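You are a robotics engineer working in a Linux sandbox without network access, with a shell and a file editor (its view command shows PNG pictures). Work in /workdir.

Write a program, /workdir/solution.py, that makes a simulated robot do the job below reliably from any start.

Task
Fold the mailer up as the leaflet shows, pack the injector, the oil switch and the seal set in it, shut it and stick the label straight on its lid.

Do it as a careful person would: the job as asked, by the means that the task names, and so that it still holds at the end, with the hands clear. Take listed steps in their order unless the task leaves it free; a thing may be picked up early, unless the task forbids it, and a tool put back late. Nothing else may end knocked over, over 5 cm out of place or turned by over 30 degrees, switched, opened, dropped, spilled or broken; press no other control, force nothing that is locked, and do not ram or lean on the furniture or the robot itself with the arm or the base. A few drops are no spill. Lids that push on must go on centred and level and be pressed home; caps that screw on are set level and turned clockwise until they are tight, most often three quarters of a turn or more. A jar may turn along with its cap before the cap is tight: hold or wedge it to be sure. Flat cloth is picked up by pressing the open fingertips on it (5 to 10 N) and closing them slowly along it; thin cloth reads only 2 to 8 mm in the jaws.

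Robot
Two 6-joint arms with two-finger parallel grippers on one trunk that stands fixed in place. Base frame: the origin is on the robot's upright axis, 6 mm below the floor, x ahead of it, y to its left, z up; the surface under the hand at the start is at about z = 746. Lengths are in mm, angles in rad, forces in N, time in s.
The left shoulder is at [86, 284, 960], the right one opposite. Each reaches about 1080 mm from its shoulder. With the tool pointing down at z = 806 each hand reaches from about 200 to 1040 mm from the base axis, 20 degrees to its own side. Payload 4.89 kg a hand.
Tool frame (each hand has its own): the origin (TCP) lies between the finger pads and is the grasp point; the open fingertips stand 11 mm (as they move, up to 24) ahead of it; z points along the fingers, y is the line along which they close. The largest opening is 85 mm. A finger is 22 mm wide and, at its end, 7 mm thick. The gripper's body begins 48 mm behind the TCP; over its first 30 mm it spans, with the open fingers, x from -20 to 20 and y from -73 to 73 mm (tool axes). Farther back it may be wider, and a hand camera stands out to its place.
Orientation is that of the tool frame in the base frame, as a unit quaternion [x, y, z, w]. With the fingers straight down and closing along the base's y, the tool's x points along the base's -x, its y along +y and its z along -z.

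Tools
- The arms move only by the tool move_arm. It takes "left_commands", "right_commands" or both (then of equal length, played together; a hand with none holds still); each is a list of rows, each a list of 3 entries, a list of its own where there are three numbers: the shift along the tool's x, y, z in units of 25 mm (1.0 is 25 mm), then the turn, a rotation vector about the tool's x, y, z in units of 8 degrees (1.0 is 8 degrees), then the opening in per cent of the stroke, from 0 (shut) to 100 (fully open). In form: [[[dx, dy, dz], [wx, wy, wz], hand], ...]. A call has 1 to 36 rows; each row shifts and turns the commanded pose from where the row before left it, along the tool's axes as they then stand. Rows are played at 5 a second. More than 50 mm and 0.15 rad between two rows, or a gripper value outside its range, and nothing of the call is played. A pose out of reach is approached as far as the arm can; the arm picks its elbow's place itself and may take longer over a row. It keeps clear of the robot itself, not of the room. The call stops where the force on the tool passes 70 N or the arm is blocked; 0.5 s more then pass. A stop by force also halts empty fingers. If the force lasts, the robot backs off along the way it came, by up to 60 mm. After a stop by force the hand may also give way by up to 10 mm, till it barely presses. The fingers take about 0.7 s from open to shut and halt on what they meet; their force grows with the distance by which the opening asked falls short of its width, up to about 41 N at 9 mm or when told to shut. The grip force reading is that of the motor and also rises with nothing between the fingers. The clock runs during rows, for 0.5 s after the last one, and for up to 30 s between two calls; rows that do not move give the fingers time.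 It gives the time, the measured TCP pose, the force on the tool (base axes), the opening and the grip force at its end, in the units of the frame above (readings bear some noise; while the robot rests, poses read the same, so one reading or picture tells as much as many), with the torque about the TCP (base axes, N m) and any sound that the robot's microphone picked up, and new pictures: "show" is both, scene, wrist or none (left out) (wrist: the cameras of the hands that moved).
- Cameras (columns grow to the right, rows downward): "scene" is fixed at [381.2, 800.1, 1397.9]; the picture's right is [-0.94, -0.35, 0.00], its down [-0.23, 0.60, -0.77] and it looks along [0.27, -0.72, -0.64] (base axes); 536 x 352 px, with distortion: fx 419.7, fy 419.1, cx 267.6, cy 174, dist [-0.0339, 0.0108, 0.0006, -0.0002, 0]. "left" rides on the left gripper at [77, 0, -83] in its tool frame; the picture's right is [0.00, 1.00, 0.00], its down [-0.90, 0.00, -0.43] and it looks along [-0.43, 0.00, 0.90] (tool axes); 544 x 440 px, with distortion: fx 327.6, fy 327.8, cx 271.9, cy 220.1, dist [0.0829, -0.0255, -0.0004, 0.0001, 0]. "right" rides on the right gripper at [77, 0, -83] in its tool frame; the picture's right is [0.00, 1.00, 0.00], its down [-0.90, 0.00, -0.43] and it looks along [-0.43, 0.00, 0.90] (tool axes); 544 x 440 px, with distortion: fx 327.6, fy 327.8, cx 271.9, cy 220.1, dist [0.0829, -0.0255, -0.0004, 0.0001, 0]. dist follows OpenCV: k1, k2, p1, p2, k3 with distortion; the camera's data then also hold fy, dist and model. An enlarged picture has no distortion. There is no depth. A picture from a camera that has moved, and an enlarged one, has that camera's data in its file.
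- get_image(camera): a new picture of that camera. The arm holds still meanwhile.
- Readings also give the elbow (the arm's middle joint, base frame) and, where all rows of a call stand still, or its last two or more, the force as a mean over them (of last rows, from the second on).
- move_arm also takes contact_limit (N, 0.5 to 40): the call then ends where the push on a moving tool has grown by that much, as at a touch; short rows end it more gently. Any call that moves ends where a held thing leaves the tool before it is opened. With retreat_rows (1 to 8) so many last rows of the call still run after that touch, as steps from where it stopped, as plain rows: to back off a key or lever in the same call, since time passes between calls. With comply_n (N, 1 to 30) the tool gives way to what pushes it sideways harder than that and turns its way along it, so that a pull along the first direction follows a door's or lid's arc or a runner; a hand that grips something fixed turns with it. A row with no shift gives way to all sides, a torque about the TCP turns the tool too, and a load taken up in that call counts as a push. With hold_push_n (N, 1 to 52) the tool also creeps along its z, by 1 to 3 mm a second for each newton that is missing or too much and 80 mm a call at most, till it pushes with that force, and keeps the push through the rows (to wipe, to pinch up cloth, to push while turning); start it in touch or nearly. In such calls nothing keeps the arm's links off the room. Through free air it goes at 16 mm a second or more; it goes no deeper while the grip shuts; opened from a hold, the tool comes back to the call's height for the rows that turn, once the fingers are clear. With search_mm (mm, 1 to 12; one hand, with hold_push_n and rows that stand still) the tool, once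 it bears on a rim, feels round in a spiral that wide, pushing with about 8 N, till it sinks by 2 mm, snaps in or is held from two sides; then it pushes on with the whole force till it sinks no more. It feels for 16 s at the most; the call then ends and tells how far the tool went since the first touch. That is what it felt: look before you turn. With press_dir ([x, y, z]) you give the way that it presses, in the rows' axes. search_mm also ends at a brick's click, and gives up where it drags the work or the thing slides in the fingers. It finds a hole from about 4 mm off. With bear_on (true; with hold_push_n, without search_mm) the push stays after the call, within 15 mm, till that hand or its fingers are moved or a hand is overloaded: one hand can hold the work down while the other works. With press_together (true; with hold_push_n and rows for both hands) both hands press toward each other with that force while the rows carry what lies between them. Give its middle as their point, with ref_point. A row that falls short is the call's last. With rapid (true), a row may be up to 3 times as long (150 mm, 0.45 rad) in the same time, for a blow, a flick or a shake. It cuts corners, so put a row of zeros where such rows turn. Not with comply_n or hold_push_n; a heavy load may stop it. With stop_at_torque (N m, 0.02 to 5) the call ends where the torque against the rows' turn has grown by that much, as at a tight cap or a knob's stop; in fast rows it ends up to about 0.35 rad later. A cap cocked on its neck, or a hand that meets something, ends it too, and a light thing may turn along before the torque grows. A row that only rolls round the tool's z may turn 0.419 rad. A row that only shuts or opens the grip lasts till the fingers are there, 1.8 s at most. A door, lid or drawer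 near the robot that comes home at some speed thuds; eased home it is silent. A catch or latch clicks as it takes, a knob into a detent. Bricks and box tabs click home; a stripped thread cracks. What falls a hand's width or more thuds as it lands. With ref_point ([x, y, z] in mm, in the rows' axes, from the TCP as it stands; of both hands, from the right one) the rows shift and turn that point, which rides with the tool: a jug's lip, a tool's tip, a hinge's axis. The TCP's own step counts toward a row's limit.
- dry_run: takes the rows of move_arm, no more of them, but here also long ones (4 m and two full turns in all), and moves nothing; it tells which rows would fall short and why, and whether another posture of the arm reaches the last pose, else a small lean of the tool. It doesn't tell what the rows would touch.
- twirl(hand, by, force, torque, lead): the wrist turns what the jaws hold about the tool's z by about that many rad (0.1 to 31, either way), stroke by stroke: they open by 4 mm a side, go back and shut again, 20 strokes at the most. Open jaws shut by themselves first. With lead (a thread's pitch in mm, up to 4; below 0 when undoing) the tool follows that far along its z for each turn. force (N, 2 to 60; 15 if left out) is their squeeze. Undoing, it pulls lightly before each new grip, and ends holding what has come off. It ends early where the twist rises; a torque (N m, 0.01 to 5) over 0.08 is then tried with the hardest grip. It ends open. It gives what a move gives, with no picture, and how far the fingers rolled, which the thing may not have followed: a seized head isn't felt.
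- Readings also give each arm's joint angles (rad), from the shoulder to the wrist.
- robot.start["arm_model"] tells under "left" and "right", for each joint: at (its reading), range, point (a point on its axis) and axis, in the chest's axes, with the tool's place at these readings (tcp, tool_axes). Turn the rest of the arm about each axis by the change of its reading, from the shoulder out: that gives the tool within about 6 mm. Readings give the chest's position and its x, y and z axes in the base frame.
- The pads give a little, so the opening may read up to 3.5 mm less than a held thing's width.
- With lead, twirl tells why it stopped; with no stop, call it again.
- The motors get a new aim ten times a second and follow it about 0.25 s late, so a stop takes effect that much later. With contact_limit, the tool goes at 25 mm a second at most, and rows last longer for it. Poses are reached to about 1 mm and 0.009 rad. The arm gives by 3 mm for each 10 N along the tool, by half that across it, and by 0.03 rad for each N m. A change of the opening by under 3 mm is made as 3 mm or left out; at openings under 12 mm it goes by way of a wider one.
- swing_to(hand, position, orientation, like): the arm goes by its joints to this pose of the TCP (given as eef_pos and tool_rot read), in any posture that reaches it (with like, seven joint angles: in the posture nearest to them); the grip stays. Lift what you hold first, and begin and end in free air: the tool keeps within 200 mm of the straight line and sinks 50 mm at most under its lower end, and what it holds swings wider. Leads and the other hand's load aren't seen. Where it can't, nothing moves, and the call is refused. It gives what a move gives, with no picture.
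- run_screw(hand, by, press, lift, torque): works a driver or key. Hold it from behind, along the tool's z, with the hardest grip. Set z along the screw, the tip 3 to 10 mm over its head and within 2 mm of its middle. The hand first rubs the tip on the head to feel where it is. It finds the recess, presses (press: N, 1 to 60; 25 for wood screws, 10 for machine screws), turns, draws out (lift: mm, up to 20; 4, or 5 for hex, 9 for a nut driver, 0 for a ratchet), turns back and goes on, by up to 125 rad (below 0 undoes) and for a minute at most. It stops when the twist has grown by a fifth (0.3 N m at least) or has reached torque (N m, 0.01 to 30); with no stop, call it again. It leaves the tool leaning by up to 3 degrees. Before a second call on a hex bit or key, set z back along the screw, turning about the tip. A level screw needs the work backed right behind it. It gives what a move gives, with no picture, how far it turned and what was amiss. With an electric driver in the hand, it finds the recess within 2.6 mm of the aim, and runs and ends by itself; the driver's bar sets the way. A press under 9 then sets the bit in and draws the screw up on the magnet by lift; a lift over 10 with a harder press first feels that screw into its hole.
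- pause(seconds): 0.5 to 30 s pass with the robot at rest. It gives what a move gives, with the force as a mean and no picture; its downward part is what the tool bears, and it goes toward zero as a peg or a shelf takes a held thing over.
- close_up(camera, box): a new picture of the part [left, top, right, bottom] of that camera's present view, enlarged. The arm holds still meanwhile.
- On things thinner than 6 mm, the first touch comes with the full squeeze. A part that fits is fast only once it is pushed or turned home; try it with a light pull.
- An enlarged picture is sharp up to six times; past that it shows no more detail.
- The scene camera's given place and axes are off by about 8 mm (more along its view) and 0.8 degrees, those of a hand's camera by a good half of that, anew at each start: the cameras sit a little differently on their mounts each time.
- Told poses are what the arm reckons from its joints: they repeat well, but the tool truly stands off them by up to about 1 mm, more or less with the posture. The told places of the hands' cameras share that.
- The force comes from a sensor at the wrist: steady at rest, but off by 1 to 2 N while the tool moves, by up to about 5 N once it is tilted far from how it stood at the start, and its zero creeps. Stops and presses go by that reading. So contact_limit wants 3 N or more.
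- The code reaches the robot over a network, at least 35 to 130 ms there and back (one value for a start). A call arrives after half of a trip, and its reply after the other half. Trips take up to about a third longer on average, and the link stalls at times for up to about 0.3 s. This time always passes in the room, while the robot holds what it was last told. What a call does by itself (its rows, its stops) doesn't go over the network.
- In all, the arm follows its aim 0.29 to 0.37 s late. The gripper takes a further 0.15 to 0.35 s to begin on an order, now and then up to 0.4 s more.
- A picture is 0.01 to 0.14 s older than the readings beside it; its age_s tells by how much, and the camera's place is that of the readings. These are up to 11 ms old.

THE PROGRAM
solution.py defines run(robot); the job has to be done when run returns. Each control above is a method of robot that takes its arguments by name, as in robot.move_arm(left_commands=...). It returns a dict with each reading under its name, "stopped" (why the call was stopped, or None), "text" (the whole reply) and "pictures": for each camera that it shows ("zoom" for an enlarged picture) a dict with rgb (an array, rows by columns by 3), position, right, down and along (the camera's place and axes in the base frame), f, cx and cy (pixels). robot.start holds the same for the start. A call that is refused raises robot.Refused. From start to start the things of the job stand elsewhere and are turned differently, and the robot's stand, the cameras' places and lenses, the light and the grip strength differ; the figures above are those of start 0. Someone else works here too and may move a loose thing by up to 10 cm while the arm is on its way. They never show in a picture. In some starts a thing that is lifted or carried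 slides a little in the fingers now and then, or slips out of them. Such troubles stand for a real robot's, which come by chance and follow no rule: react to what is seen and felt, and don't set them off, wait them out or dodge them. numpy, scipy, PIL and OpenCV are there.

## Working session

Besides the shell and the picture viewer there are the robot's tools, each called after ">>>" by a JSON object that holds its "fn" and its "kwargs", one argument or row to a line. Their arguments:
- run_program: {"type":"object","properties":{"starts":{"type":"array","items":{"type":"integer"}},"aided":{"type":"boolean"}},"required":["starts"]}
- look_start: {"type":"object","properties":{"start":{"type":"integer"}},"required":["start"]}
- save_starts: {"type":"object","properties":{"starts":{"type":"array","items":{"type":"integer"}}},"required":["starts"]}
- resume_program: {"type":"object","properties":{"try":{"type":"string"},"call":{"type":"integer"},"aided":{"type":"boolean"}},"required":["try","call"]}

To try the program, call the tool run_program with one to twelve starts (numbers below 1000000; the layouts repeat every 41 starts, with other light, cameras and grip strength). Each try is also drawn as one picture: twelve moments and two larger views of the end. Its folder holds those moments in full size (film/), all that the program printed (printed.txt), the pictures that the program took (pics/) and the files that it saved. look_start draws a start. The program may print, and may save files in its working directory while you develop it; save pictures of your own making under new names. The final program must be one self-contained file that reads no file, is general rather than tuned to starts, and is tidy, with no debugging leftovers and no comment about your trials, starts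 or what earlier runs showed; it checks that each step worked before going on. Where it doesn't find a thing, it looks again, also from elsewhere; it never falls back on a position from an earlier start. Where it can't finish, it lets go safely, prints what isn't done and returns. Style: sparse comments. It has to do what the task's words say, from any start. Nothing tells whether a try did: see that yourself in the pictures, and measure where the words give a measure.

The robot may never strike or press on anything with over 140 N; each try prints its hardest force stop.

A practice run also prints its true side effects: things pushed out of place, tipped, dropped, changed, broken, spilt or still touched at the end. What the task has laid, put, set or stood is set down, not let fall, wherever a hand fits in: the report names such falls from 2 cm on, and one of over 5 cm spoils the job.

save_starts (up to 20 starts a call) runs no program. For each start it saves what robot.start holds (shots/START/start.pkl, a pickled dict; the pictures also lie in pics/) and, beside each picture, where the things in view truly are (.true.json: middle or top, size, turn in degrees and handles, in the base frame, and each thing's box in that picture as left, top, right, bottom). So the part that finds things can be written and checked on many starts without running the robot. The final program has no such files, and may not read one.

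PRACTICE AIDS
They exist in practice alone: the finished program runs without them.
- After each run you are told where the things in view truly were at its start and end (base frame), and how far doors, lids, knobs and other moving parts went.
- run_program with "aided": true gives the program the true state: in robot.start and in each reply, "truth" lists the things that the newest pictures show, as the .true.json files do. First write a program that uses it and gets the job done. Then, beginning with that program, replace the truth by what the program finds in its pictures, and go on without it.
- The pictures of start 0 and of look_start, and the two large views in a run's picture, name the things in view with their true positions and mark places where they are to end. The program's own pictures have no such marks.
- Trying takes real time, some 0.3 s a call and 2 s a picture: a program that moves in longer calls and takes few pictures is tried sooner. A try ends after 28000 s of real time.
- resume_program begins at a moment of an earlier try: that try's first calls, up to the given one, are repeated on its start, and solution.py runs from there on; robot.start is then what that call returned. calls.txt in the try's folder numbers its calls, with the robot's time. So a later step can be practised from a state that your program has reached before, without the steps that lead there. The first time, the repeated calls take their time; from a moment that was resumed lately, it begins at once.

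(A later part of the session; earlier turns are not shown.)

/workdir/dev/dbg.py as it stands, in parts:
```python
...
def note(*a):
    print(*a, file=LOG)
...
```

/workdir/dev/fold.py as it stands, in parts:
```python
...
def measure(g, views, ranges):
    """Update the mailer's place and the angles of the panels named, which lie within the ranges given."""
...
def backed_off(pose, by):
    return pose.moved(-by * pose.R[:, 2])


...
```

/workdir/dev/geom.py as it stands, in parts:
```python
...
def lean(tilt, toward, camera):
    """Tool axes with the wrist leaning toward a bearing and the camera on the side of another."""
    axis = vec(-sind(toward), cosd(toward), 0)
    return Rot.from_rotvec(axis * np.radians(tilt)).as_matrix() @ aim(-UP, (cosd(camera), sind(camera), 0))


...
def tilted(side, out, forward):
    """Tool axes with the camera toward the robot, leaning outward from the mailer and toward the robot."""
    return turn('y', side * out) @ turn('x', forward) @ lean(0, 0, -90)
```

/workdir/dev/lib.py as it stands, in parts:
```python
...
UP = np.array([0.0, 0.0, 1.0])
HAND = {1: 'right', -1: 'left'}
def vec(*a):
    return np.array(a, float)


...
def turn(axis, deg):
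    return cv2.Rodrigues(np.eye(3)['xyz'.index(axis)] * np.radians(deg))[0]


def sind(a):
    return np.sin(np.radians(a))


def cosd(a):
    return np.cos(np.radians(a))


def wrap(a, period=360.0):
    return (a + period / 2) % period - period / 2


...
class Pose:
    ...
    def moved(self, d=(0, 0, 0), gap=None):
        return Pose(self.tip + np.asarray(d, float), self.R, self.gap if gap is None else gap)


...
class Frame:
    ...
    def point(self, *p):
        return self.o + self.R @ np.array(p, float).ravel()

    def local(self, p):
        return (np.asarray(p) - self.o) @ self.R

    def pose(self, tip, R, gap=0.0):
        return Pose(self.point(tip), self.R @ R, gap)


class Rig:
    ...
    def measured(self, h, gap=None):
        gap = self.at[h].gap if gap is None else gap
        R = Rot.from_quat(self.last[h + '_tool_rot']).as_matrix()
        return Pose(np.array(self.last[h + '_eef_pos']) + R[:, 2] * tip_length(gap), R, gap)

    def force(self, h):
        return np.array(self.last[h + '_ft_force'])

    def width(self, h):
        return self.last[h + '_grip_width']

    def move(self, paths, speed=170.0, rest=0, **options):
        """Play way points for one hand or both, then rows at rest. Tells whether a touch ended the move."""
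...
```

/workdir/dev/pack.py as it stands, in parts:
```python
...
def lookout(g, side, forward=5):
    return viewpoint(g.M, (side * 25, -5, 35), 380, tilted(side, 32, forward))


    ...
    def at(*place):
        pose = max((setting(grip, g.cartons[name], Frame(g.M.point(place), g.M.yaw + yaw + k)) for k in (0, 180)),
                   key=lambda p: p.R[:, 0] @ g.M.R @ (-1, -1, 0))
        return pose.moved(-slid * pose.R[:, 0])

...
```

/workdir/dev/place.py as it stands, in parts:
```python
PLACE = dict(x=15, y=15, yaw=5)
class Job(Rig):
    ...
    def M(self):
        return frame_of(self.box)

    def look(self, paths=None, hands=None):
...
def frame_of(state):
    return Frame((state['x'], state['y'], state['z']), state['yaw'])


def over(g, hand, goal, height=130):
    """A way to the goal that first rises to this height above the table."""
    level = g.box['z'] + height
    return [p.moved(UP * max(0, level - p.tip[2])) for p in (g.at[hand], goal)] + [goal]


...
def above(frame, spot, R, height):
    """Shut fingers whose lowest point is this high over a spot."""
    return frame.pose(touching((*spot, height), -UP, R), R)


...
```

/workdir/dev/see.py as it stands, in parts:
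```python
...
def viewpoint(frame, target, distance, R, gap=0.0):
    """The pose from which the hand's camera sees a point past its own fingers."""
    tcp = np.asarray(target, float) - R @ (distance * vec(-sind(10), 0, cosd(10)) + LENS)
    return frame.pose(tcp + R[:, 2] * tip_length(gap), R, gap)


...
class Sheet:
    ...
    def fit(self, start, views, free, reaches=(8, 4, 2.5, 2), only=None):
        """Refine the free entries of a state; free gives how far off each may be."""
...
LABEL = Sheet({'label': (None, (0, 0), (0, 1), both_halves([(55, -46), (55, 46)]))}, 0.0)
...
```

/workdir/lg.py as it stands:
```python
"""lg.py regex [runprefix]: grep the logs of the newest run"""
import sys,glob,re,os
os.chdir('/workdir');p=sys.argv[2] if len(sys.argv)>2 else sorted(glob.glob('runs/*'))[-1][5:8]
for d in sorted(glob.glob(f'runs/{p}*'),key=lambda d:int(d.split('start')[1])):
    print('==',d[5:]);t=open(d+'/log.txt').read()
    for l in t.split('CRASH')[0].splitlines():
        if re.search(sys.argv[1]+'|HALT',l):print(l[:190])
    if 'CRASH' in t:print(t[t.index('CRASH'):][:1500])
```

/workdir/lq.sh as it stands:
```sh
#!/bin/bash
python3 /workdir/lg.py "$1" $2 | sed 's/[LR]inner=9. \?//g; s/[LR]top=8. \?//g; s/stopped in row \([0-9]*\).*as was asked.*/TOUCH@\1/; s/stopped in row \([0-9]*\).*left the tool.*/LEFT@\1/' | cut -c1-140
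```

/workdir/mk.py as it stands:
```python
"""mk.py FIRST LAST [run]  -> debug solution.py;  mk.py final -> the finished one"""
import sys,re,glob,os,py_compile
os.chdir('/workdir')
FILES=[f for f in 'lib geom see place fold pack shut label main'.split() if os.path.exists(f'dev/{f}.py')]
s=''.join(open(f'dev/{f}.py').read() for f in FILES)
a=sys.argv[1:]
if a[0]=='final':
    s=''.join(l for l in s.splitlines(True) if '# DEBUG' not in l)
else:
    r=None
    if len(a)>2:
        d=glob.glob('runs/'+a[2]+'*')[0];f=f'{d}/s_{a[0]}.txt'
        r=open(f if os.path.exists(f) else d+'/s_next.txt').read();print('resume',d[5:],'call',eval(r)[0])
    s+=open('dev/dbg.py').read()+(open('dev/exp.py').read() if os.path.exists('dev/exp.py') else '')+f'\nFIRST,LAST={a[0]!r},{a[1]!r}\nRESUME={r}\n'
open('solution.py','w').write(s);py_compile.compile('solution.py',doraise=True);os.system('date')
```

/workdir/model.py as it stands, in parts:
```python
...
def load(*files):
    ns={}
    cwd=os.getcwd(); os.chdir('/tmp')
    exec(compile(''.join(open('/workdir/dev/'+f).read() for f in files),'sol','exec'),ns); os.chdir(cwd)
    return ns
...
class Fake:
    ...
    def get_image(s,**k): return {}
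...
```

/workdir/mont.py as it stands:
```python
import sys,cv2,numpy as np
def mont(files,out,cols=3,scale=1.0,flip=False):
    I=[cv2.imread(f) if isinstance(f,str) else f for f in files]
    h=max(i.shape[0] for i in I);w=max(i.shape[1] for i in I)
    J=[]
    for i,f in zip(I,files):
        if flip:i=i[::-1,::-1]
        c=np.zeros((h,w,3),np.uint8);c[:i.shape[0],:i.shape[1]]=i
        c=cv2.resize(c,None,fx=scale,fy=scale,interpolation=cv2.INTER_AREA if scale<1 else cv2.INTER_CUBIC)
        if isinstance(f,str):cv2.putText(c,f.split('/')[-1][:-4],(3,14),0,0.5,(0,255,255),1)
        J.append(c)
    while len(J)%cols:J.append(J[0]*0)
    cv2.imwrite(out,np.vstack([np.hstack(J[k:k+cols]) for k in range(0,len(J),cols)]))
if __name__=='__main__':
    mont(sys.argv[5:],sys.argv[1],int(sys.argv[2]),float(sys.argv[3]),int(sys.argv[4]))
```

```bash
cd /workdir && sed -n 286,330p dev/see.py; ls runs/042_start0 runs/042_start0/pics | head -80; cat runs/042_start0/log.txt | cut -c1-200 | tail -50; cat rm.py hm.sh
```

```text
            def corners(q):
                return CORNERS * size @ turn('z', q[2]).T + (q[0], q[1], floor)

            def misses(q):
                outline = (view.project(corners(q)) @ COMPASS.T).max(0) + q[3]
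                spare = (outline - (hull @ COMPASS.T).max(0)) * scale
                return np.append(np.where(spare > 0, 2 * np.log1p(abs(spare) / 2), spare), 3 * q[3])

            fit = min((least_squares(misses, (*spot, a, 0), loss='soft_l1', max_nfev=25) for a in (0, 45, 90, 135)),
                      key=lambda f: f.cost)
            hidden = 1 - view.shows(corners(fit.x)).mean()
            fits.append((np.sqrt(np.mean(fit.fun ** 2)) + 4 * hidden + 0.5 * scale, *fit.x[:3]))
    if fits and min(fits)[0] < tolerance:
        _, x, y, yaw = min(fits)
        note('tcarton', name, np.round(min(fits), 1))  # DEBUG
        return Frame((x, y, floor), yaw)
    return None


LABEL = Sheet({'label': (None, (0, 0), (0, 1), both_halves([(55, -46), (55, 46)]))}, 0.0)
FEEDER_HEIGHT = 75.0


def spot_label(views, whites, z):
    """Rough place of the label: a pale oblong with the dark feeder behind it."""
    shape = np.zeros((2, 61, 61), 'f4')
    shape[0, 19:42, 17:44] = 1
    shape[1, 42:55, 15:46] = 1
    shape[0] = 2 * shape[0] - cv2.dilate(shape[0], np.ones((5, 5)))
    pale, dark = np.zeros((2, *GRID.shape[:2]), 'f4')
    for view in views:
        rgb, seen = from_above(view, z + FEEDER_HEIGHT)
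        rgb = rgb / whites[view.hand]
        pale += seen * (cv2.morphologyEx(rgb[..., 2], cv2.MORPH_CLOSE, np.ones((5, 5))) > 0.7)
        dark += seen * ((rgb[..., 2] < 0.5) & (rgb[..., 2] > rgb[..., 1]) & (rgb[..., 2] < 1.8 * rgb[..., 0]))
    best = []
    for yaw in range(-180, 180, 3):
        warp = cv2.getRotationMatrix2D((30, 30), -yaw, 1)
        a, b = [cv2.filter2D(np.minimum(e, 1), -1, cv2.warpAffine(k, warp, (61, 61))) / k[k > 0].sum()
                for e, k in zip((pale, dark), shape)]
        score = a * np.maximum(b, 0)
        best.append((score.max(), *GRID.reshape(-1, 2)[score.argmax()], z + FEEDER_HEIGHT, yaw))
    return dict(zip(('x', 'y', 'z', 'yaw'), max(best)[1:])) if max(best)[0] > 0.25 else None


runs/042_start0:
calls.txt
film
film.png
log.txt
pics
printed.txt
s_e1.txt
s_e2.txt
s_survey.txt
solution.py
v003.pkl
v006.pkl
v009.pkl
v012.pkl
v018.pkl
v020.pkl
v022.pkl

runs/042_start0/pics:
000_left.json
000_left.png
000_right.json
000_right.png
000_scene.json
000_scene.png
002_right.json
002_right.png
003_left.json
003_left.png
005_right.json
005_right.png
006_left.json
006_left.png
009_right.json
009_right.png
010_left.json
010_left.png
013_right.json
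013_right.png
014_left.json
014_left.png
021_right.json
021_right.png
022_left.json
022_left.png
024_right.json
024_right.png
026_right.json
026_right.png
036_right.json
036_right.png
038_right.json
038_right.png
040_right.json
040_right.png
042_right.json
042_right.png
045_right.json
045_right.png
047_right.json
047_right.png
049_right.json
049_right.png
054_right.json
054_right.png
059_right.json
059_right.png
062_right.json
062_right.png
064_right.json
064_right.png
066_right.json
066_right.png
068_right.json
068_right.png
071_right.json
071_right.png
073_right.json
073_right.png
hold [ 0.4  1.3 23.3]
STAGE e2 25 t=41
t=43.1 | r 360,-47,89 e 0,-1,0 F 1,0,0 g 40.0
t=45.1 | r 359,-25,84 e 0,0,0 F 1,1,0 g 40.0
t=47.4 | r 359,-25,87 e 0,0,0 F -1,2,0 g 0.5
LAB shut 33.5 -1,1,9 y-0 t0 z-1,19 feed -0,37,-38 F [-1.3  2.1 -0.2] 0.5
t=48.8 | r 359,-24,87 e 0,1,-2 F -2,5,-3 g 0.5
LAB lift 2 -1,1,9 y-0 t0 z-1,19 feed -0,37,-38 F [-1.8  4.6 -2.8] 0.5
t=50.2 | r 359,-25,87 e 0,0,-4 F -3,5,-6 g 0.5
LAB lift 4 -1,1,9 y-0 t0 z-1,19 feed -0,37,-38 F [-2.5  5.1 -6.3] 0.5
t=51.7 | r 358,-24,88 e -1,1,-6 F -3,5,-13 g 0.7
LAB lift 7 -1,1,10 y-0 t0 z-1,20 feed -0,37,-38 F [ -3.1   5.5 -13. ] 0.7
t=53.1 | r 358,-24,89 e -1,1,-8 F -3,6,-18 g 0.7
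LAB lift 10 -1,1,10 y-0 t0 z-1,21 feed -0,37,-38 F [ -2.9   6.3 -18.1] 0.7
t=55.8 | r 359,-25,102 e 0,0,0 F 1,1,0 g 0.5
LAB lift 15 1,-0,17 y-0 t15 z0,33 feed -0,37,-38 F [0.6 0.5 0. ] 0.5
t=57.6 | r 359,-25,109 e 0,0,0 F 1,1,0 g 0.5
LAB lift 22 1,-0,20 y-0 t21 z0,40 feed -0,37,-38 F [ 0.9  0.8 -0.2] 0.5
t=59.6 | r 359,-24,87 e 0,1,0 F -1,1,0 g 0.5
t=61.8 | r 359,-24,87 e 0,1,0 F 1,1,0 g 40.0
t=62.9 | r 360,-53,107 e 0,0,0 F 1,0,0 g 40.0
LAB off 0,1,0 y-0 t0 z0,1 feed -0,37,-38 F [ 1.2  0.2 -0.5] 40.0
t=64.7 | r 320,-46,89 e 0,0,0 F 1,1,0 g 40.0
t=66.6 | r 319,-26,84 e 0,0,0 F 0,0,0 g 40.0
t=69.2 | r 319,-25,87 e 0,1,0 F 2,3,1 g 0.5
LAB shut 33.6 0,1,9 y-0 t0 z0,18 feed -0,37,-38 F [2.3 3.4 1.3] 0.5
t=70.6 | r 319,-25,87 e 0,1,-2 F 3,3,-1 g 0.5
LAB lift 2 0,1,9 y-0 t0 z0,18 feed -0,37,-38 F [ 2.8  3.1 -1. ] 0.5
t=72.0 | r 319,-25,87 e 0,1,-4 F 3,4,-5 g 0.5
LAB lift 4 0,1,9 y-0 t0 z0,19 feed -0,37,-38 F [ 3.   4.1 -5.4] 0.5
t=73.4 | r 319,-24,88 e 0,1,-6 F 3,4,-8 g 0.5
LAB lift 6 0,1,9 y-0 t0 z0,19 feed -0,37,-38 F [ 2.6  3.7 -8. ] 0.5
t=74.9 | r 319,-24,88 e 0,2,-7 F 1,7,-12 g 0.5
LAB lift 8 0,1,10 y-0 t0 z0,19 feed -0,37,-38 F [  1.5   6.6 -12.3] 0.5
t=76.3 | r 319,-24,88 e 0,2,-10 F 1,8,-19 g 0.7
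LAB lift 11 0,1,10 y-0 t0 z0,20 feed -0,37,-38 F [  0.8   7.7 -18.8] 0.7
t=77.8 | r 319,-23,89 e 0,2,-12 F 1,10,-22 g 0.7
LAB lift 14 0,2,10 y-0 t0 z0,21 feed -0,37,-37 F [  1.3   9.6 -22.1] 0.7
t=79.4 | r 319,-23,92 e 0,3,-13 F 1,12,-25 g 0.7
LAB lift 18 0,2,13 y-0 t2 z1,24 feed -0,37,-36 F [  1.   11.6 -24.7] 0.7
t=81.1 | r 319,-22,98 e 0,4,-13 F 0,13,-26 g 1.2
LAB lift 24 1,3,16 y-0 t4 z4,29 feed 1,35,-33 F [  0.5  12.6 -25.9] 1.2
t=82.9 | r 319,-21,105 e 0,4,-14 F 0,14,-27 g 1.2
LAB lift 32 1,3,21 y-0 t8 z6,36 feed 0,33,-30 F [  0.1  13.6 -26.9] 1.2
t=85.2 | r 319,-22,118 e 0,4,-14 F 1,14,-26 g 1.6
LAB lift 45 1,3,29 y-1 t14 z10,48 feed 1,29,-24 F [  1.1  14.4 -26.2] 1.6
t=88.4 | r 319,-36,98 e 0,-10,10 F 2,-31,23 g 2.8
t=91.0 | r 319,-33,94 e 0,0,0 F 0,1,0 g 20.0 stops so far: 1, the hardest at 70 N stopped in row 1 (left hand): the force on the tool passed its limit at 70 N (the readings are from after the 
HALT the arm was stopped in row 1 (left hand): the force on the tool passed its limit at 70 N (the readings are from after the stop)
SEE end err -0.5,0.1,0.7 -0.2d t0 | 
"""rm.py run cols scale idx... : rotated right-hand pictures"""
import cv2,numpy as np,glob,sys
fs=sorted(glob.glob('runs/%s*/pics/*right.png'%sys.argv[1]));c=int(sys.argv[2]);k=float(sys.argv[3])
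ims=[cv2.resize(cv2.rotate(cv2.imread(fs[int(i)])[40:360,150:420],cv2.ROTATE_90_CLOCKWISE),None,fx=k,fy=k,interpolation=cv2.INTER_CUBIC) for i in sys.argv[4:]]
ims+=[0*ims[0]]*(-len(ims)%c)
cv2.imwrite('/tmp/a.png',np.vstack([np.hstack(ims[i:i+c]) for i in range(0,len(ims),c)]))
#!/bin/bash
cd /workdir; python3 mont.py /tmp/a.png ${1:-4} ${2:-0.6} 0 $(ls $(ls -d runs/* | tail -1)/pics/*.png | tail -${3:-12})
```

```bash
cd /workdir && python3 -c "
import json,glob
for f in glob.glob('shots/0/pics/*scene*.true.json'):
    for t in json.load(open(f)) if isinstance(json.load(open(f)),list) else json.load(open(f)).get('things',[]):
        if 'label' in t['name']: print(t)
"; ls shots/0 shots/0/pics
```

```text
{'name': 'label', 'centre': [681.0, -267.0, 821.0], 'size': [110.0, 92.0, 0.0], 'yaw': -83.0, 'tilt': 0, 'foot_top_z': [820.0, 822.0], 'box': [290, 73, 323, 94]}
{'name': 'label feeder', 'centre': [717.0, -262.0, 783.0], 'size': [120.0, 118.0, 75.0], 'yaw': -83.0, 'tilt': 0, 'foot_top_z': [746.0, 821.0], 'box': [287, 73, 312, 116]}
shots/0:
pics
start.pkl

shots/0/pics:
000_left.json
000_left.png
000_left.true.json
000_right.json
000_right.png
000_right.true.json
000_scene.json
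000_scene.png
000_scene.true.json
```

```bash
cd /workdir && python3 mont.py /tmp/a.png 3 1 0 runs/042_start0/pics/024_right.png runs/042_start0/pics/026_right.png runs/042_start0/pics/036_right.png runs/042_start0/pics/045_right.png runs/042_start0/pics/047_right.png runs/042_start0/pics/049_right.png
```

```text
(no output)
```

View /tmp/a.png

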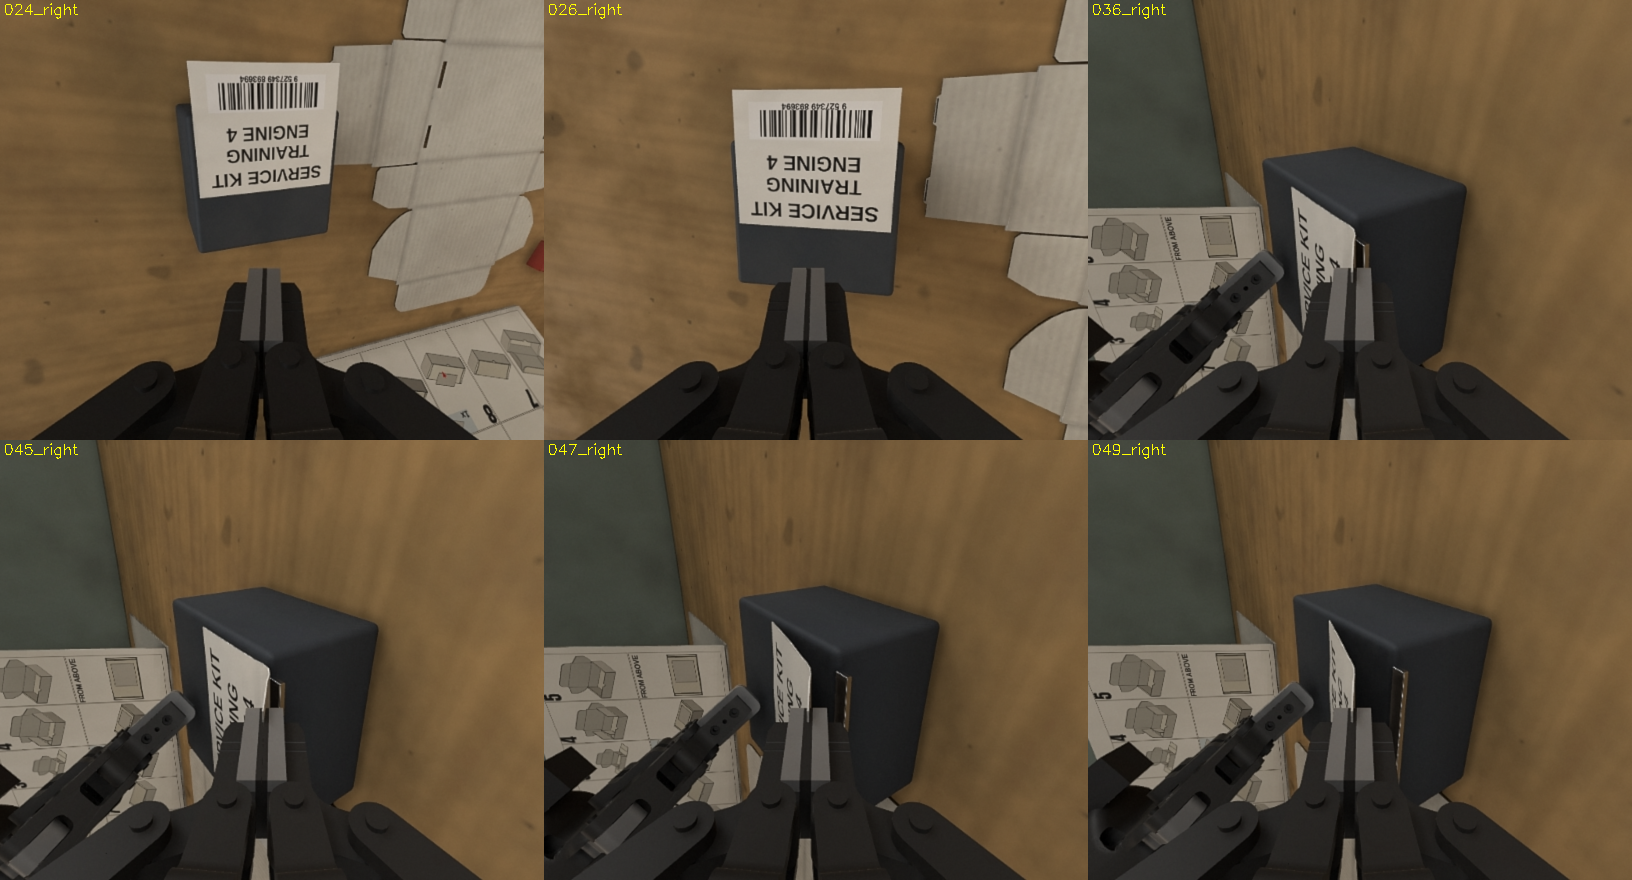

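```bash
cd /workdir
cat > dev/exp.py <<'E'
def lab(g,tag,pic=True,box=False):
    if pic: g.robot.get_image(camera='right')
    t=g.robot.T.get('label'); f=g.robot.T.get('label feeder'); L=g.M if box else frame_of(g.label); s=lambda a:','.join('%.0f'%x for x in a)
    m=g.measured('right'); e=Rot.from_matrix(m.R@g.at['right'].R.T).as_rotvec(degrees=True)@L.R
    note('LAB',tag,t and '%s y%.0f t%d z%s'%(s(L.local(t['centre'])),wrap(t['yaw']-L.yaw),t['tilt'],s(vec(*t['foot_top_z'])-L.o[2])) or '',f and 'feed %s t%d'%(s(L.local(f['centre'])),f['tilt']) or '',
         'F',s(g.force('right')@L.R),'T',s(1000*vec(*g.last['right_ft_torque'])@L.R),'e',s(e),g.width('right'))
def e1(g):
    L=frame_of(g.label)
    views=g.look({'right':viewpoint(L,(0,0,0),260,tilted(1,20,0))})+g.look({'right':viewpoint(L,(0,-20,0),230,tilted(1,-10,-10))})
    g.label=LABEL.fit(g.label,views,dict(PLACE,z=2)); g.label['z']=g.box['z']+75; L=frame_of(g.label)
    g.move({'right':L.pose((40,-70,110),turn('x',55)@lean(0,0,0),24)})
def pinch(g,u,R):
    L=frame_of(g.label); tip=vec(u,-15.3,1.2)-19*R[:,2]; p=L.pose(tip,R,40)
    g.move({'right':[backed_off(p,35).moved(UP*20),backed_off(p,25).moved(UP*-12)]},rest=1)
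    g.move({'right':p.moved(UP*-3)},speed=30,rest=2); lab(g,'open',False)
    g.move({'right':[p.moved(gap=30),p.moved(gap=0)]},rest=4); lab(g,'shut')
    return tip
def e2(g):
    L=frame_of(g.label); R=turn('x',55)@lean(0,0,0)
    tip=pinch(g,44,R); piv=vec(18.3,0,0)
    for a in (2,4,6,9,12,16,20,25):
        Q=turn('y',-a)
        g.move({'right':L.pose(piv+Q@(tip-piv),Q@R,0)},speed=15,rest=2); lab(g,'roll %d'%a)
    for s in (10,30,80):
        g.move({'right':L.pose(piv+Q@(tip-piv)+(0,0,s),Q@R,0)},speed=15,rest=2); lab(g,'lift %d'%s)
        if g.force('right')[2]<-8: break
STEPS=STEPS[:1]+[('',e1),('',e2)]
E
python3 mk.py e1 e2 042
```

```text
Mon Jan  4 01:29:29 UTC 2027
resume 042_start0 call 18
```

>>> {"fn": "resume_program", "kwargs": {
  "try": "042_start0",
  "call": 18,
  "aided": true
}}

```text
start 0: the program ran to its end; ended at 62 s after 34 calls; force stops 0; side effects: sk label is still touched; picture: runs/043_start0/film.png
truly, at the start (base frame, mm): mailer middle [641.0, 50.0, 747.0], turned -84.0 degrees; injector middle [866.0, 302.0, 757.0], turned -101.0 degrees; mailer inside top [645.0, 50.0, 749.0], turned -84.0 degrees; oil switch middle [706.0, 466.0, 762.0], turned 77.0 degrees; seal set middle [565.0, 402.0, 757.0], turned -169.0 degrees; label middle [681.0, -267.0, 821.0], turned -83.0 degrees; mailer right inner wall middle [662.0, -151.0, 747.0], turned to 0.0 degrees (shut 90.0, open 0.0); mailer right wall top middle [659.0, -117.0, 747.0], turned to 0.0 degrees (shut 90.0, open 0.0); label feeder middle [717.0, -262.0, 783.0], turned -83.0 degrees; mailer right outer wall middle [655.0, -84.0, 747.0], turned to 0.0 degrees (shut 90.0, open 0.0); mailer right front ear middle [564.0, -87.0, 747.0],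 turned to -0.0 degrees (shut 90.0, open 0.0); mailer right back ear middle [745.0, -68.0, 747.0], turned to 0.0 degrees (shut 90.0, open 0.0); mailer front wall middle [550.0, 40.0, 747.0], turned to 0.0 degrees (shut 90.0, open 0.0); mailer right lid wing middle [836.0, -45.0, 747.0], turned to 0.0 degrees (shut 90.0, open 0.0); mailer back wall middle [733.0, 59.0, 747.0], turned to -0.0 degrees (shut 90.0, open 0.0); mailer left inner wall middle [620.0, 250.0, 747.0], turned to 0.0 degrees (shut 90.0, open 0.0)
truly, at the end (base frame, mm): mailer middle [641.0, 50.0, 748.0], turned -84.0 degrees; injector middle [866.0, 302.0, 757.0], turned -101.0 degrees; mailer inside top [645.0, 50.0, 749.0], turned -84.0 degrees; oil switch middle [706.0, 466.0, 762.0], turned 77.0 degrees; seal set middle [565.0, 402.0, 757.0], turned -169.0 degrees; label middle [676.0, -276.0, 876.0], turned -78.0 degrees; label feeder middle [717.0, -262.0, 783.0], turned -83.0 degrees; mailer right inner wall middle [662.0, -151.0, 748.0], turned to -0.0 degrees (shut 90.0, open 0.0); mailer left front ear middle [537.0, 167.0, 748.0], turned to -0.0 degrees (shut 90.0, open 0.0); mailer left wall top middle [623.0, 216.0, 747.0], turned to 0.0 degrees (shut 90.0, open 0.0); mailer left outer wall middle [627.0, 183.0, 747.0], turned to -0.0 degrees (shut 90.0, open 0.0); mailer left inner wall middle [620.0, 250.0, 747.0], turned to 0.0 degrees (shut 90.0, open 0.0); mailer right wall top middle [659.0, -117.0, 748.0], turned to -0.0 degrees (shut 90.0, open 0.0); mailer right outer wall middle [655.0, -84.0, 748.0], turned to 0.0 degrees (shut 90.0, open 0.0); mailer front wall middle [550.0, 40.0, 748.0], turned to -0.0 degrees (shut 90.0, open 0.0); mailer right front ear middle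 [564.0, -87.0, 748.0], turned to -0.0 degrees (shut 90.0, open 0.0)
truly, parts that move: mailer right inner wall turns from 90 (shut) to 0 (open) degrees: 0 at the start, 0 to 0 on the way, -0 at the end; mailer right wall top turns from 90 (shut) to 0 (open) degrees: 0 at the start, 0 to 0 on the way, -0 at the end; mailer right outer wall turns from 90 (shut) to 0 (open) degrees: 0 at the start, 0 to 0 on the way, 0 at the end; mailer right front ear turns from 90 (shut) to 0 (open) degrees: -0 at the start, -0 to -0 on the way, -0 at the end; mailer right back ear turns from 90 (shut) to 0 (open) degrees: 0 at the start, 0 to 0 on the way, 0 at the end; mailer front wall turns from 90 (shut) to 0 (open) degrees: 0 at the start, 0 to 0 on the way, -0 at the end; mailer right lid wing turns from 90 (shut) to 0 (open) degrees: 0 at the start, 0 to 0 on the way, 0 at the end; mailer back wall turns from 90 (shut) to 0 (open) degrees: -0 at the start, -0 to -0 on the way, 0 at the end
```

```bash
cd /workdir && ./lq.sh 'LAB|HALT|CRASH|STAGE|heard'
```

```text
== 043_start0
STAGE e1 18 t=26
STAGE e2 23 t=35
LAB open   F 1,1,0 T -2,141,150 e -0,-0,0 40.0
LAB shut -1,1,9 y-0 t0 z-1,18 feed -0,37,-38 t0 F 1,-7,6 T 49,306,160 e 0,0,0 0.5
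LAB roll 2 -1,1,9 y-0 t0 z-1,19 feed -0,37,-38 t0 F 2,-8,5 T 127,286,170 e 0,0,0 0.5
LAB roll 4 -1,1,10 y-0 t0 z-1,21 feed -0,37,-38 t0 F 4,-7,5 T 116,278,310 e -0,0,0 0.5
LAB roll 6 -2,1,11 y-0 t0 z-1,22 feed -0,37,-38 t0 F 2,-8,6 T 87,291,210 e 0,0,0 0.5
LAB roll 9 -2,1,12 y-0 t0 z-1,24 feed -0,37,-38 t0 F 3,-8,6 T 81,242,210 e -0,-0,0 0.5
LAB roll 12 -2,1,12 y-0 t0 z-1,25 feed -0,37,-38 t0 F 2,-6,5 T 159,222,240 e 0,0,0 0.5
LAB roll 16 -3,1,13 y-0 t0 z-1,28 feed -0,37,-38 t0 F 2,-5,5 T 78,222,310 e 0,0,0 0.5
LAB roll 20 -3,1,14 y-0 t0 z-1,30 feed -0,37,-38 t0 F 2,-5,4 T 108,218,210 e 0,0,0 0.5
LAB roll 25 -4,0,16 y-0 t0 z-1,32 feed -0,37,-38 t0 F 3,-6,6 T 106,198,360 e 0,-0,0 0.5
LAB lift 10 -2,3,20 y-1 t11 z0,40 feed -0,37,-38 t0 F 1,0,-1 T 175,109,130 e 0,-0,0 0.5
LAB lift 30 2,4,30 y-2 t24 z0,60 feed -0,37,-38 t0 F 1,0,-0 T 108,138,110 e -0,-0,0 0.5
LAB lift 80 9,-5,55 y5 t54 z0,110 feed -0,37,-38 t0 F 1,-0,-1 T 163,90,110 e -0,-0,0 0.5
```

```bash
cd /workdir && python3 rm.py 043 4 1.3 -13 -12 -10 -8 -5 -4 -3 -2
```

```text
(no output)
```

View /tmp/a.png

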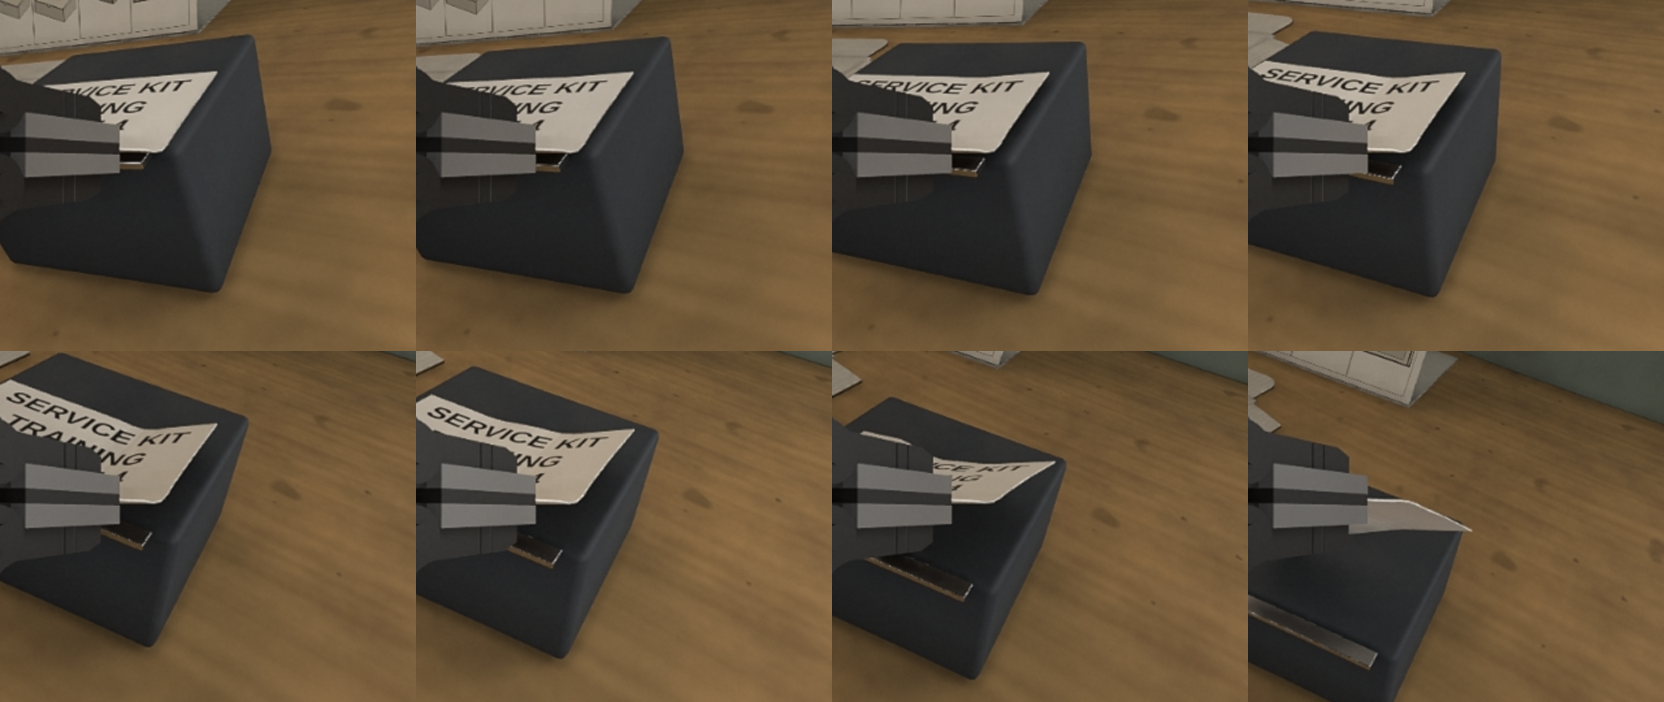

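```bash
cd /workdir
python3 - <<'E'
s=open('dev/exp.py').read()
s=s[:s.index('def e2')]+'''def e2(g):
    L=frame_of(g.label); R=turn('x',55)@lean(0,0,0)
    tip=pinch(g,40,R); piv=vec(18.3,0,0)
    P=lambda a,d:L.pose(piv+turn('y',-a)@(tip-piv)+d,turn('y',-a)@R,0)
    g.move({'right':[P(a,0) for a in (5,10,15,20,25)]},speed=15,rest=2); lab(g,'roll')
    for s in (1.5,3,4.5,6,8,10):
        g.move({'right':P(25,UP*s)},speed=15,rest=2); lab(g,'lift %d'%s)
    g.move({'right':[P(25,vec(0,5,25)),P(0,vec(0,30,55))]},speed=40,rest=2); lab(g,'up')
    g.move({'right':P(0,vec(0,30,110))},speed=40,rest=5); lab(g,'hang')
    g.look({'left':viewpoint(L,(0,30,80),300,lean(55,185,-90))}); g.robot.get_image(camera='scene')
STEPS=STEPS[:1]+[('',e1),('',e2)]
'''
open('dev/exp.py','w').write(s)
E
python3 mk.py e1 e2 038
```

```text
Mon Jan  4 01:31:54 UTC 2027
resume 038_start0 call 299
```

>>> {"fn": "resume_program", "kwargs": {
  "try": "038_start0",
  "call": 299,
  "aided": true
}}

```text
start 0: the program ran to its end; ended at 603 s after 33 calls; force stops 0; side effects: sk label is still touched; picture: runs/044_start0/film.png
truly, at the start (base frame, mm): mailer middle [641.0, 50.0, 747.0], turned -84.0 degrees; injector middle [866.0, 302.0, 757.0], turned -101.0 degrees; mailer inside top [645.0, 50.0, 749.0], turned -84.0 degrees; oil switch middle [706.0, 466.0, 762.0], turned 77.0 degrees; seal set middle [565.0, 402.0, 757.0], turned -169.0 degrees; label middle [681.0, -267.0, 821.0], turned -83.0 degrees; mailer right inner wall middle [662.0, -151.0, 747.0], turned to 0.0 degrees (shut 90.0, open 0.0); mailer right wall top middle [659.0, -117.0, 747.0], turned to 0.0 degrees (shut 90.0, open 0.0); label feeder middle [717.0, -262.0, 783.0], turned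 -83.0 degrees; mailer right outer wall middle [655.0, -84.0, 747.0], turned to 0.0 degrees (shut 90.0, open 0.0); mailer right front ear middle [564.0, -87.0, 747.0], turned to -0.0 degrees (shut 90.0, open 0.0); mailer right back ear middle [745.0, -68.0, 747.0], turned to 0.0 degrees (shut 90.0, open 0.0); mailer front wall middle [550.0, 40.0, 747.0], turned to 0.0 degrees (shut 90.0, open 0.0); mailer right lid wing middle [836.0, -45.0, 747.0], turned to 0.0 degrees (shut 90.0, open 0.0); mailer back wall middle [733.0, 59.0, 747.0], turned to -0.0 degrees (shut 90.0, open 0.0); mailer left inner wall middle [620.0, 250.0, 747.0], turned to 0.0 degrees (shut 90.0, open 0.0)
truly, at the end (base frame, mm): label middle [699.0, -265.0, 913.0], turned -75.0 degrees; label feeder middle [717.0, -262.0, 783.0], turned -83.0 degrees; mailer right wall top middle [624.0, -67.0, 809.0], turned to 83.6 degrees (shut 90.0, open 0.0); mailer right inner wall middle [624.0, -63.0, 779.0], turned to 95.7 degrees (shut 90.0, open 0.0); mailer lid middle [625.0, 33.0, 806.0], turned to 91.5 degrees (shut 90.0, open 0.0); mailer front wall middle [562.0, 33.0, 778.0], turned to 89.3 degrees (shut 90.0, open 0.0); mailer left wall top middle [624.0, 134.0, 809.0], turned to 90.3 degrees (shut 90.0, open 0.0); mailer left outer wall middle [624.0, 137.0, 778.0], turned to 89.5 degrees (shut 90.0, open 0.0)
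truly, parts that move: mailer right inner wall turns from 90 (shut) to 0 (open) degrees: 0 at the start, 0 to 95.7 on the way, 95.7 at the end; mailer right wall top turns from 90 (shut) to 0 (open) degrees: 0 at the start, 0 to 83.6 on the way, 83.6 at the end; mailer right outer wall turns from 90 (shut) to 0 (open) degrees: 0 at the start, 0 to 89.6 on the way, 89.6 at the end; mailer right front ear turns from 90 (shut) to 0 (open) degrees: -0 at the start, -0 to -0 on the way, -0 at the end; mailer right back ear turns from 90 (shut) to 0 (open) degrees: 0 at the start, 0 to 0 on the way, 0 at the end; mailer front wall turns from 90 (shut) to 0 (open) degrees: 0 at the start, 0 to 89.3 on the way, 89.3 at the end; mailer right lid wing turns from 90 (shut) to 0 (open) degrees: 0 at the start, 0 to 90.3 on the way, 90.3 at the end; mailer back wall turns from 90 (shut) to 0 (open) degrees: -0 at the start, -0 to 90.8 on the way, 90.8 at the end
```

```bash
cd /workdir && ./lq.sh 'LAB|HALT|CRASH|STAGE|heard|DONE'; ./hm.sh 3 1 3
```

```text
== 044_start0
STAGE e1 299 t=568
STAGE e2 304 t=577
LAB open   F 1,1,-0 T 18,139,140 e 0,-0,0 40.0
LAB shut -1,1,9 y-0 t0 z-1,18 feed -0,37,-38 t0 F 1,3,2 T 197,207,110 e 0,0,0 0.5
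LAB roll -4,0,16 y-0 t0 z-1,32 feed -0,37,-38 t0 F 2,2,2 T 274,177,230 e -0,-0,0 0.5
LAB lift 1 -4,0,16 y-0 t0 z-1,32 feed -0,37,-38 t0 F 4,3,1 T 232,82,220 e -0,-0,0 0.5
LAB lift 3 -4,0,17 y-0 t2 z-1,34 feed -0,37,-38 t0 F 4,1,-1 T 190,67,180 e -0,-0,0 0.5
LAB lift 4 -4,0,17 y-0 t4 z-1,35 feed -0,37,-38 t0 F 2,0,-1 T 236,111,160 e -0,-0,0 0.5
LAB lift 6 -4,0,18 y-0 t7 z-1,37 feed -0,37,-38 t0 F 1,0,-2 T 213,94,150 e -0,0,0 0.5
LAB lift 8 -4,0,19 y-0 t10 z-1,39 feed -0,37,-38 t0 F -0,0,-2 T 206,115,140 e -0,-0,0 0.5
LAB lift 10 -4,0,20 y-0 t13 z-1,41 feed -0,37,-38 t0 F -1,0,-2 T 240,141,170 e -0,-0,0 0.5
LAB up 1,20,38 y7 t48 z0,77 feed -0,37,-38 t0 F 1,1,-1 T 44,105,100 e -0,-0,0 0.5
LAB hang 1,19,92 y8 t47 z54,131 feed -0,37,-38 t0 F 1,1,-1 T 32,97,60 e -0,-0,0 0.5
DONE 329 t=603
```

View /tmp/a.png

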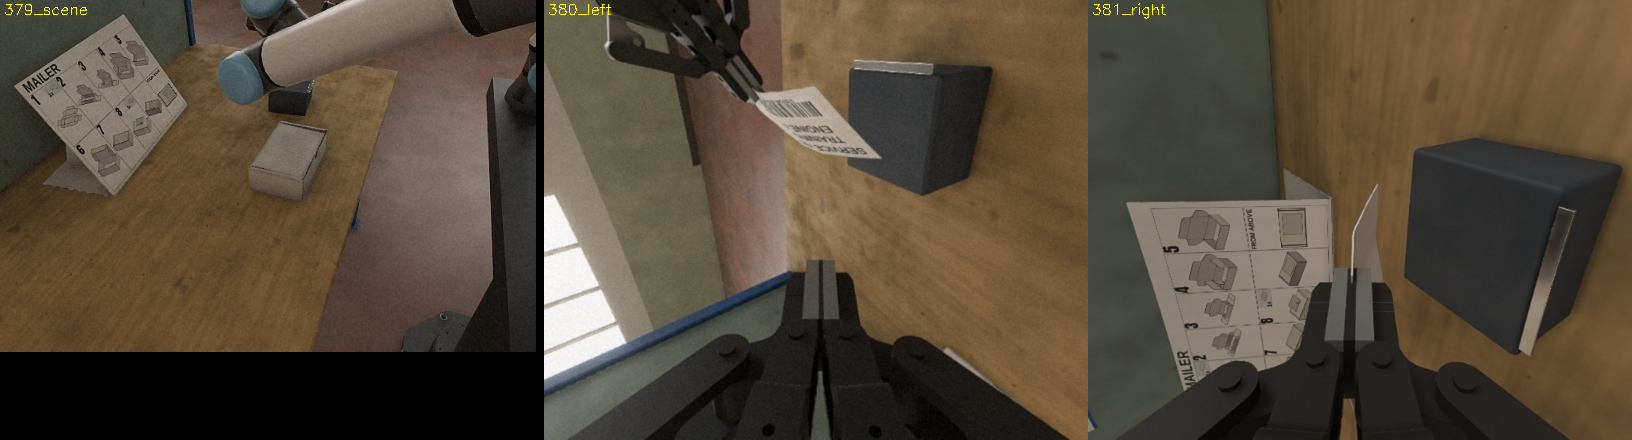

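```bash
cd /workdir
python3 - <<'E'
s=open('dev/exp.py').read()
s=s[:s.index('STEPS=')]+'''def e3(g):
    R=turn('x',55)@lean(0,0,0); tip=vec(40,-15.3,1.2)-19*R[:,2]
    g.box.update(lid=90,tuck=90)
    measure(g,g.look({'left':lookout(g,-1)}),{})
    T=Frame(g.M.point(12,2,62.5),g.M.yaw)
    P=lambda a,d=0,gap=0:T.pose(tip+(0,61*(1-cosd(a)),61*sind(a))+d,R,gap)
    g.move({'right':[P(51,UP*70),P(51,UP*20)]},rest=3); lab(g,'hover',box=True)
    for a in (51,40,30,20,10,0):
        g.move({'right':P(a)},speed=20,rest=2); lab(g,'lay %d'%a,box=True); g.robot.get_image(camera='left')
    Q=tilted(-1,25,-10)
    g.move({'left':[above(T,(0,0),Q,z) for z in (60,8)]})
    for z in (0,-2,-4):
        g.move({'left':above(T,(0,0),Q,z)},speed=20,rest=3); note('LAB press',g.force('left'),T.local(g.measured('left').tip).round(1)); 
    lab(g,'pressed',box=True)
    n=vec(0,sind(35),cosd(35))
    g.move({'right':P(0,n*3,14)},rest=4); lab(g,'open',box=True)
    for b in (3,8,15,30):
        g.move({'right':P(0,n*3-b*R[:,2],14)},speed=20,rest=2); lab(g,'back %d'%b,box=True)
    g.move({'left':above(T,(0,0),Q,60)},speed=50)
    g.look({HAND[s]: over(g, HAND[s], lookout(g, s)) for s in HAND}); lab(g,'end',False,True)
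STEPS=STEPS[:1]+[('',e1),('',e2),('',e3)]
'''
open('dev/exp.py','w').write(s)
E
python3 mk.py e3 e3 044
```

```text
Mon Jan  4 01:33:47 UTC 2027
resume 044_start0 call 329
```

>>> {"fn": "resume_program", "kwargs": {
  "try": "044_start0",
  "call": 329,
  "aided": true
}}

```text
start 0: the program ran to its end; ended at 645 s after 44 calls; force stops 0; side effects: none; picture: runs/045_start0/film.png
truly, at the start (base frame, mm): mailer middle [641.0, 50.0, 747.0], turned -84.0 degrees; injector middle [866.0, 302.0, 757.0], turned -101.0 degrees; mailer inside top [645.0, 50.0, 749.0], turned -84.0 degrees; oil switch middle [706.0, 466.0, 762.0], turned 77.0 degrees; seal set middle [565.0, 402.0, 757.0], turned -169.0 degrees; label middle [681.0, -267.0, 821.0], turned -83.0 degrees; mailer right inner wall middle [662.0, -151.0, 747.0], turned to 0.0 degrees (shut 90.0, open 0.0); mailer right wall top middle [659.0, -117.0, 747.0], turned to 0.0 degrees (shut 90.0, open 0.0); label feeder middle [717.0, -262.0, 783.0], turned -83.0 degrees; mailer right outer wall middle [655.0, -84.0, 747.0], turned to 0.0 degrees (shut 90.0, open 0.0); mailer right front ear middle [564.0, -87.0, 747.0], turned to -0.0 degrees (shut 90.0, open 0.0); mailer right back ear middle [745.0, -68.0, 747.0], turned to 0.0 degrees (shut 90.0, open 0.0); mailer front wall middle [550.0, 40.0, 747.0], turned to 0.0 degrees (shut 90.0, open 0.0); mailer right lid wing middle [836.0, -45.0, 747.0], turned to 0.0 degrees (shut 90.0, open 0.0); mailer back wall middle [733.0, 59.0, 747.0], turned to -0.0 degrees (shut 90.0, open 0.0); mailer left inner wall middle [620.0, 250.0, 747.0], turned to 0.0 degrees (shut 90.0, open 0.0)
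truly, at the end (base frame, mm): label middle [626.0, 20.0, 808.0], turned -90.0 degrees; mailer right wall top middle [624.0, -67.0, 809.0], turned to 83.6 degrees (shut 90.0, open 0.0); mailer left wall top middle [624.0, 133.0, 809.0], turned to 90.3 degrees (shut 90.0, open 0.0); mailer right lid wing middle [625.0, -59.0, 784.0], turned to 90.3 degrees (shut 90.0, open 0.0); mailer left lid wing middle [624.0, 124.0, 784.0], turned to 92.8 degrees (shut 90.0, open 0.0); mailer right outer wall middle [624.0, -70.0, 778.0], turned to 89.6 degrees (shut 90.0, open 0.0); mailer left outer wall middle [624.0, 137.0, 778.0], turned to 89.5 degrees (shut 90.0, open 0.0); mailer right inner wall middle [624.0, -63.0, 779.0], turned to 95.7 degrees (shut 90.0, open 0.0); mailer left inner wall middle [624.0, 130.0, 778.0], turned to 89.1 degrees (shut 90.0, open 0.0); mailer lid middle [625.0, 33.0, 806.0], turned to 91.5 degrees (shut 90.0, open 0.0); label feeder middle [717.0, -262.0, 783.0], turned -83.0 degrees; mailer front wall middle [562.0, 33.0, 778.0], turned to 89.4 degrees (shut 90.0, open 0.0); mailer tuck flap middle [565.0, 33.0, 777.0], turned to 88.0 degrees (shut 90.0, open 0.0); mailer back wall middle [685.0, 34.0, 778.0], turned to 90.7 degrees (shut 90.0, open 0.0)
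truly, parts that move: mailer right inner wall turns from 90 (shut) to 0 (open) degrees: 0 at the start, 0 to 95.7 on the way, 95.7 at the end; mailer right wall top turns from 90 (shut) to 0 (open) degrees: 0 at the start, 0 to 83.6 on the way, 83.6 at the end; mailer right outer wall turns from 90 (shut) to 0 (open) degrees: 0 at the start, 0 to 89.6 on the way, 89.6 at the end; mailer right front ear turns from 90 (shut) to 0 (open) degrees: -0 at the start, -0 to 89.5 on the way, 89.5 at the end; mailer right back ear turns from 90 (shut) to 0 (open) degrees: 0 at the start, 0 to 0 on the way, 0 at the end; mailer front wall turns from 90 (shut) to 0 (open) degrees: 0 at the start, 0 to 89.4 on the way, 89.4 at the end; mailer right lid wing turns from 90 (shut) to 0 (open) degrees: 0 at the start, 0 to 90.3 on the way, 90.3 at the end; mailer back wall turns from 90 (shut) to 0 (open) degrees: -0 at the start, -0 to 90.8 on the way, 90.7 at the end
```

```bash
cd /workdir && ./lq.sh 'LAB|HALT|CRASH|STAGE|heard|DONE|SEE'; python3 mont.py /tmp/a.png 4 0.75 0 $(ls runs/045*/pics/*.png | tail -24 | sed -n '3p;7p;11p;13p;14p;15p;17p;18p;19p;20p;21p;22p')
```

```text
== 045_start0
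STAGE e3 329 t=603
SEE measure 0.91 | 
LAB hover 13,13,112 y8 t47 z73,151 feed 295,91,37 t0 F 1,1,-0 T 61,130,140 e -0,-0,0 0.5
LAB lay 51 13,17,96 y4 t43 z64,129 feed 295,91,37 t0 F 1,0,-0 T 31,150,150 e -0,-0,0 0.5
LAB lay 40 12,12,91 y3 t35 z64,119 feed 295,91,37 t0 F 1,0,-0 T 1,150,100 e -0,-0,0 0.5
LAB lay 30 13,8,87 y2 t28 z64,110 feed 295,91,37 t0 F 1,1,-0 T -19,130,130 e -0,-0,0 0.5
LAB lay 20 13,4,82 y1 t19 z63,101 feed 295,91,37 t0 F 1,1,-0 T -9,110,100 e -0,-0,0 0.5
LAB lay 10 13,2,77 y1 t10 z63,91 feed 295,91,37 t0 F 1,0,-0 T 41,130,120 e -0,-0,0 0.5
LAB lay 0 13,2,70 y-0 t2 z60,80 feed 295,91,37 t0 F 1,0,0 T 31,120,80 e -0,-0,0 0.5
LAB press [ 0.4 -0.4 -0.3] [ 6.6 -5.   4.2]
LAB press [-0.1 -1.7  2.4] [ 6.7 -5.2  3. ]
LAB press [-1.6 -0.9  6. ] [ 6.5 -4.7  2.2]
LAB pressed 13,2,70 y-0 t2 z60,80 feed 295,91,37 t0 F 1,1,-2 T -29,90,70 e -0,-0,0 0.5
LAB open 13,2,68 y-0 t2 z60,76  F 1,0,-1 T 71,110,70 e -0,-0,0 14.0
LAB back 3 13,2,68 y-0 t2 z60,77  F 1,1,-0 T 11,130,80 e -0,-0,0 14.0
LAB back 8 13,2,68 y-0 t2 z60,77 feed 295,91,37 t0 F 1,1,-1 T 81,149,100 e -0,-0,0 14.0
LAB back 15 13,2,62 y-0 t2 z60,64 feed 295,91,37 t0 F 1,1,-1 T 91,139,80 e -0,-0,0 14.0
LAB back 30 13,2,62 y-0 t2 z60,64 feed 295,91,37 t0 F 1,1,-1 T 101,169,100 e -0,-0,0 14.0
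LAB end 13,2,62 y-0 t2 z60,64 feed 295,91,37 t0 F 0,1,1 T -231,-98,60 e -0,-0,0 0.0
DONE 370 t=645
SEE end | 
```

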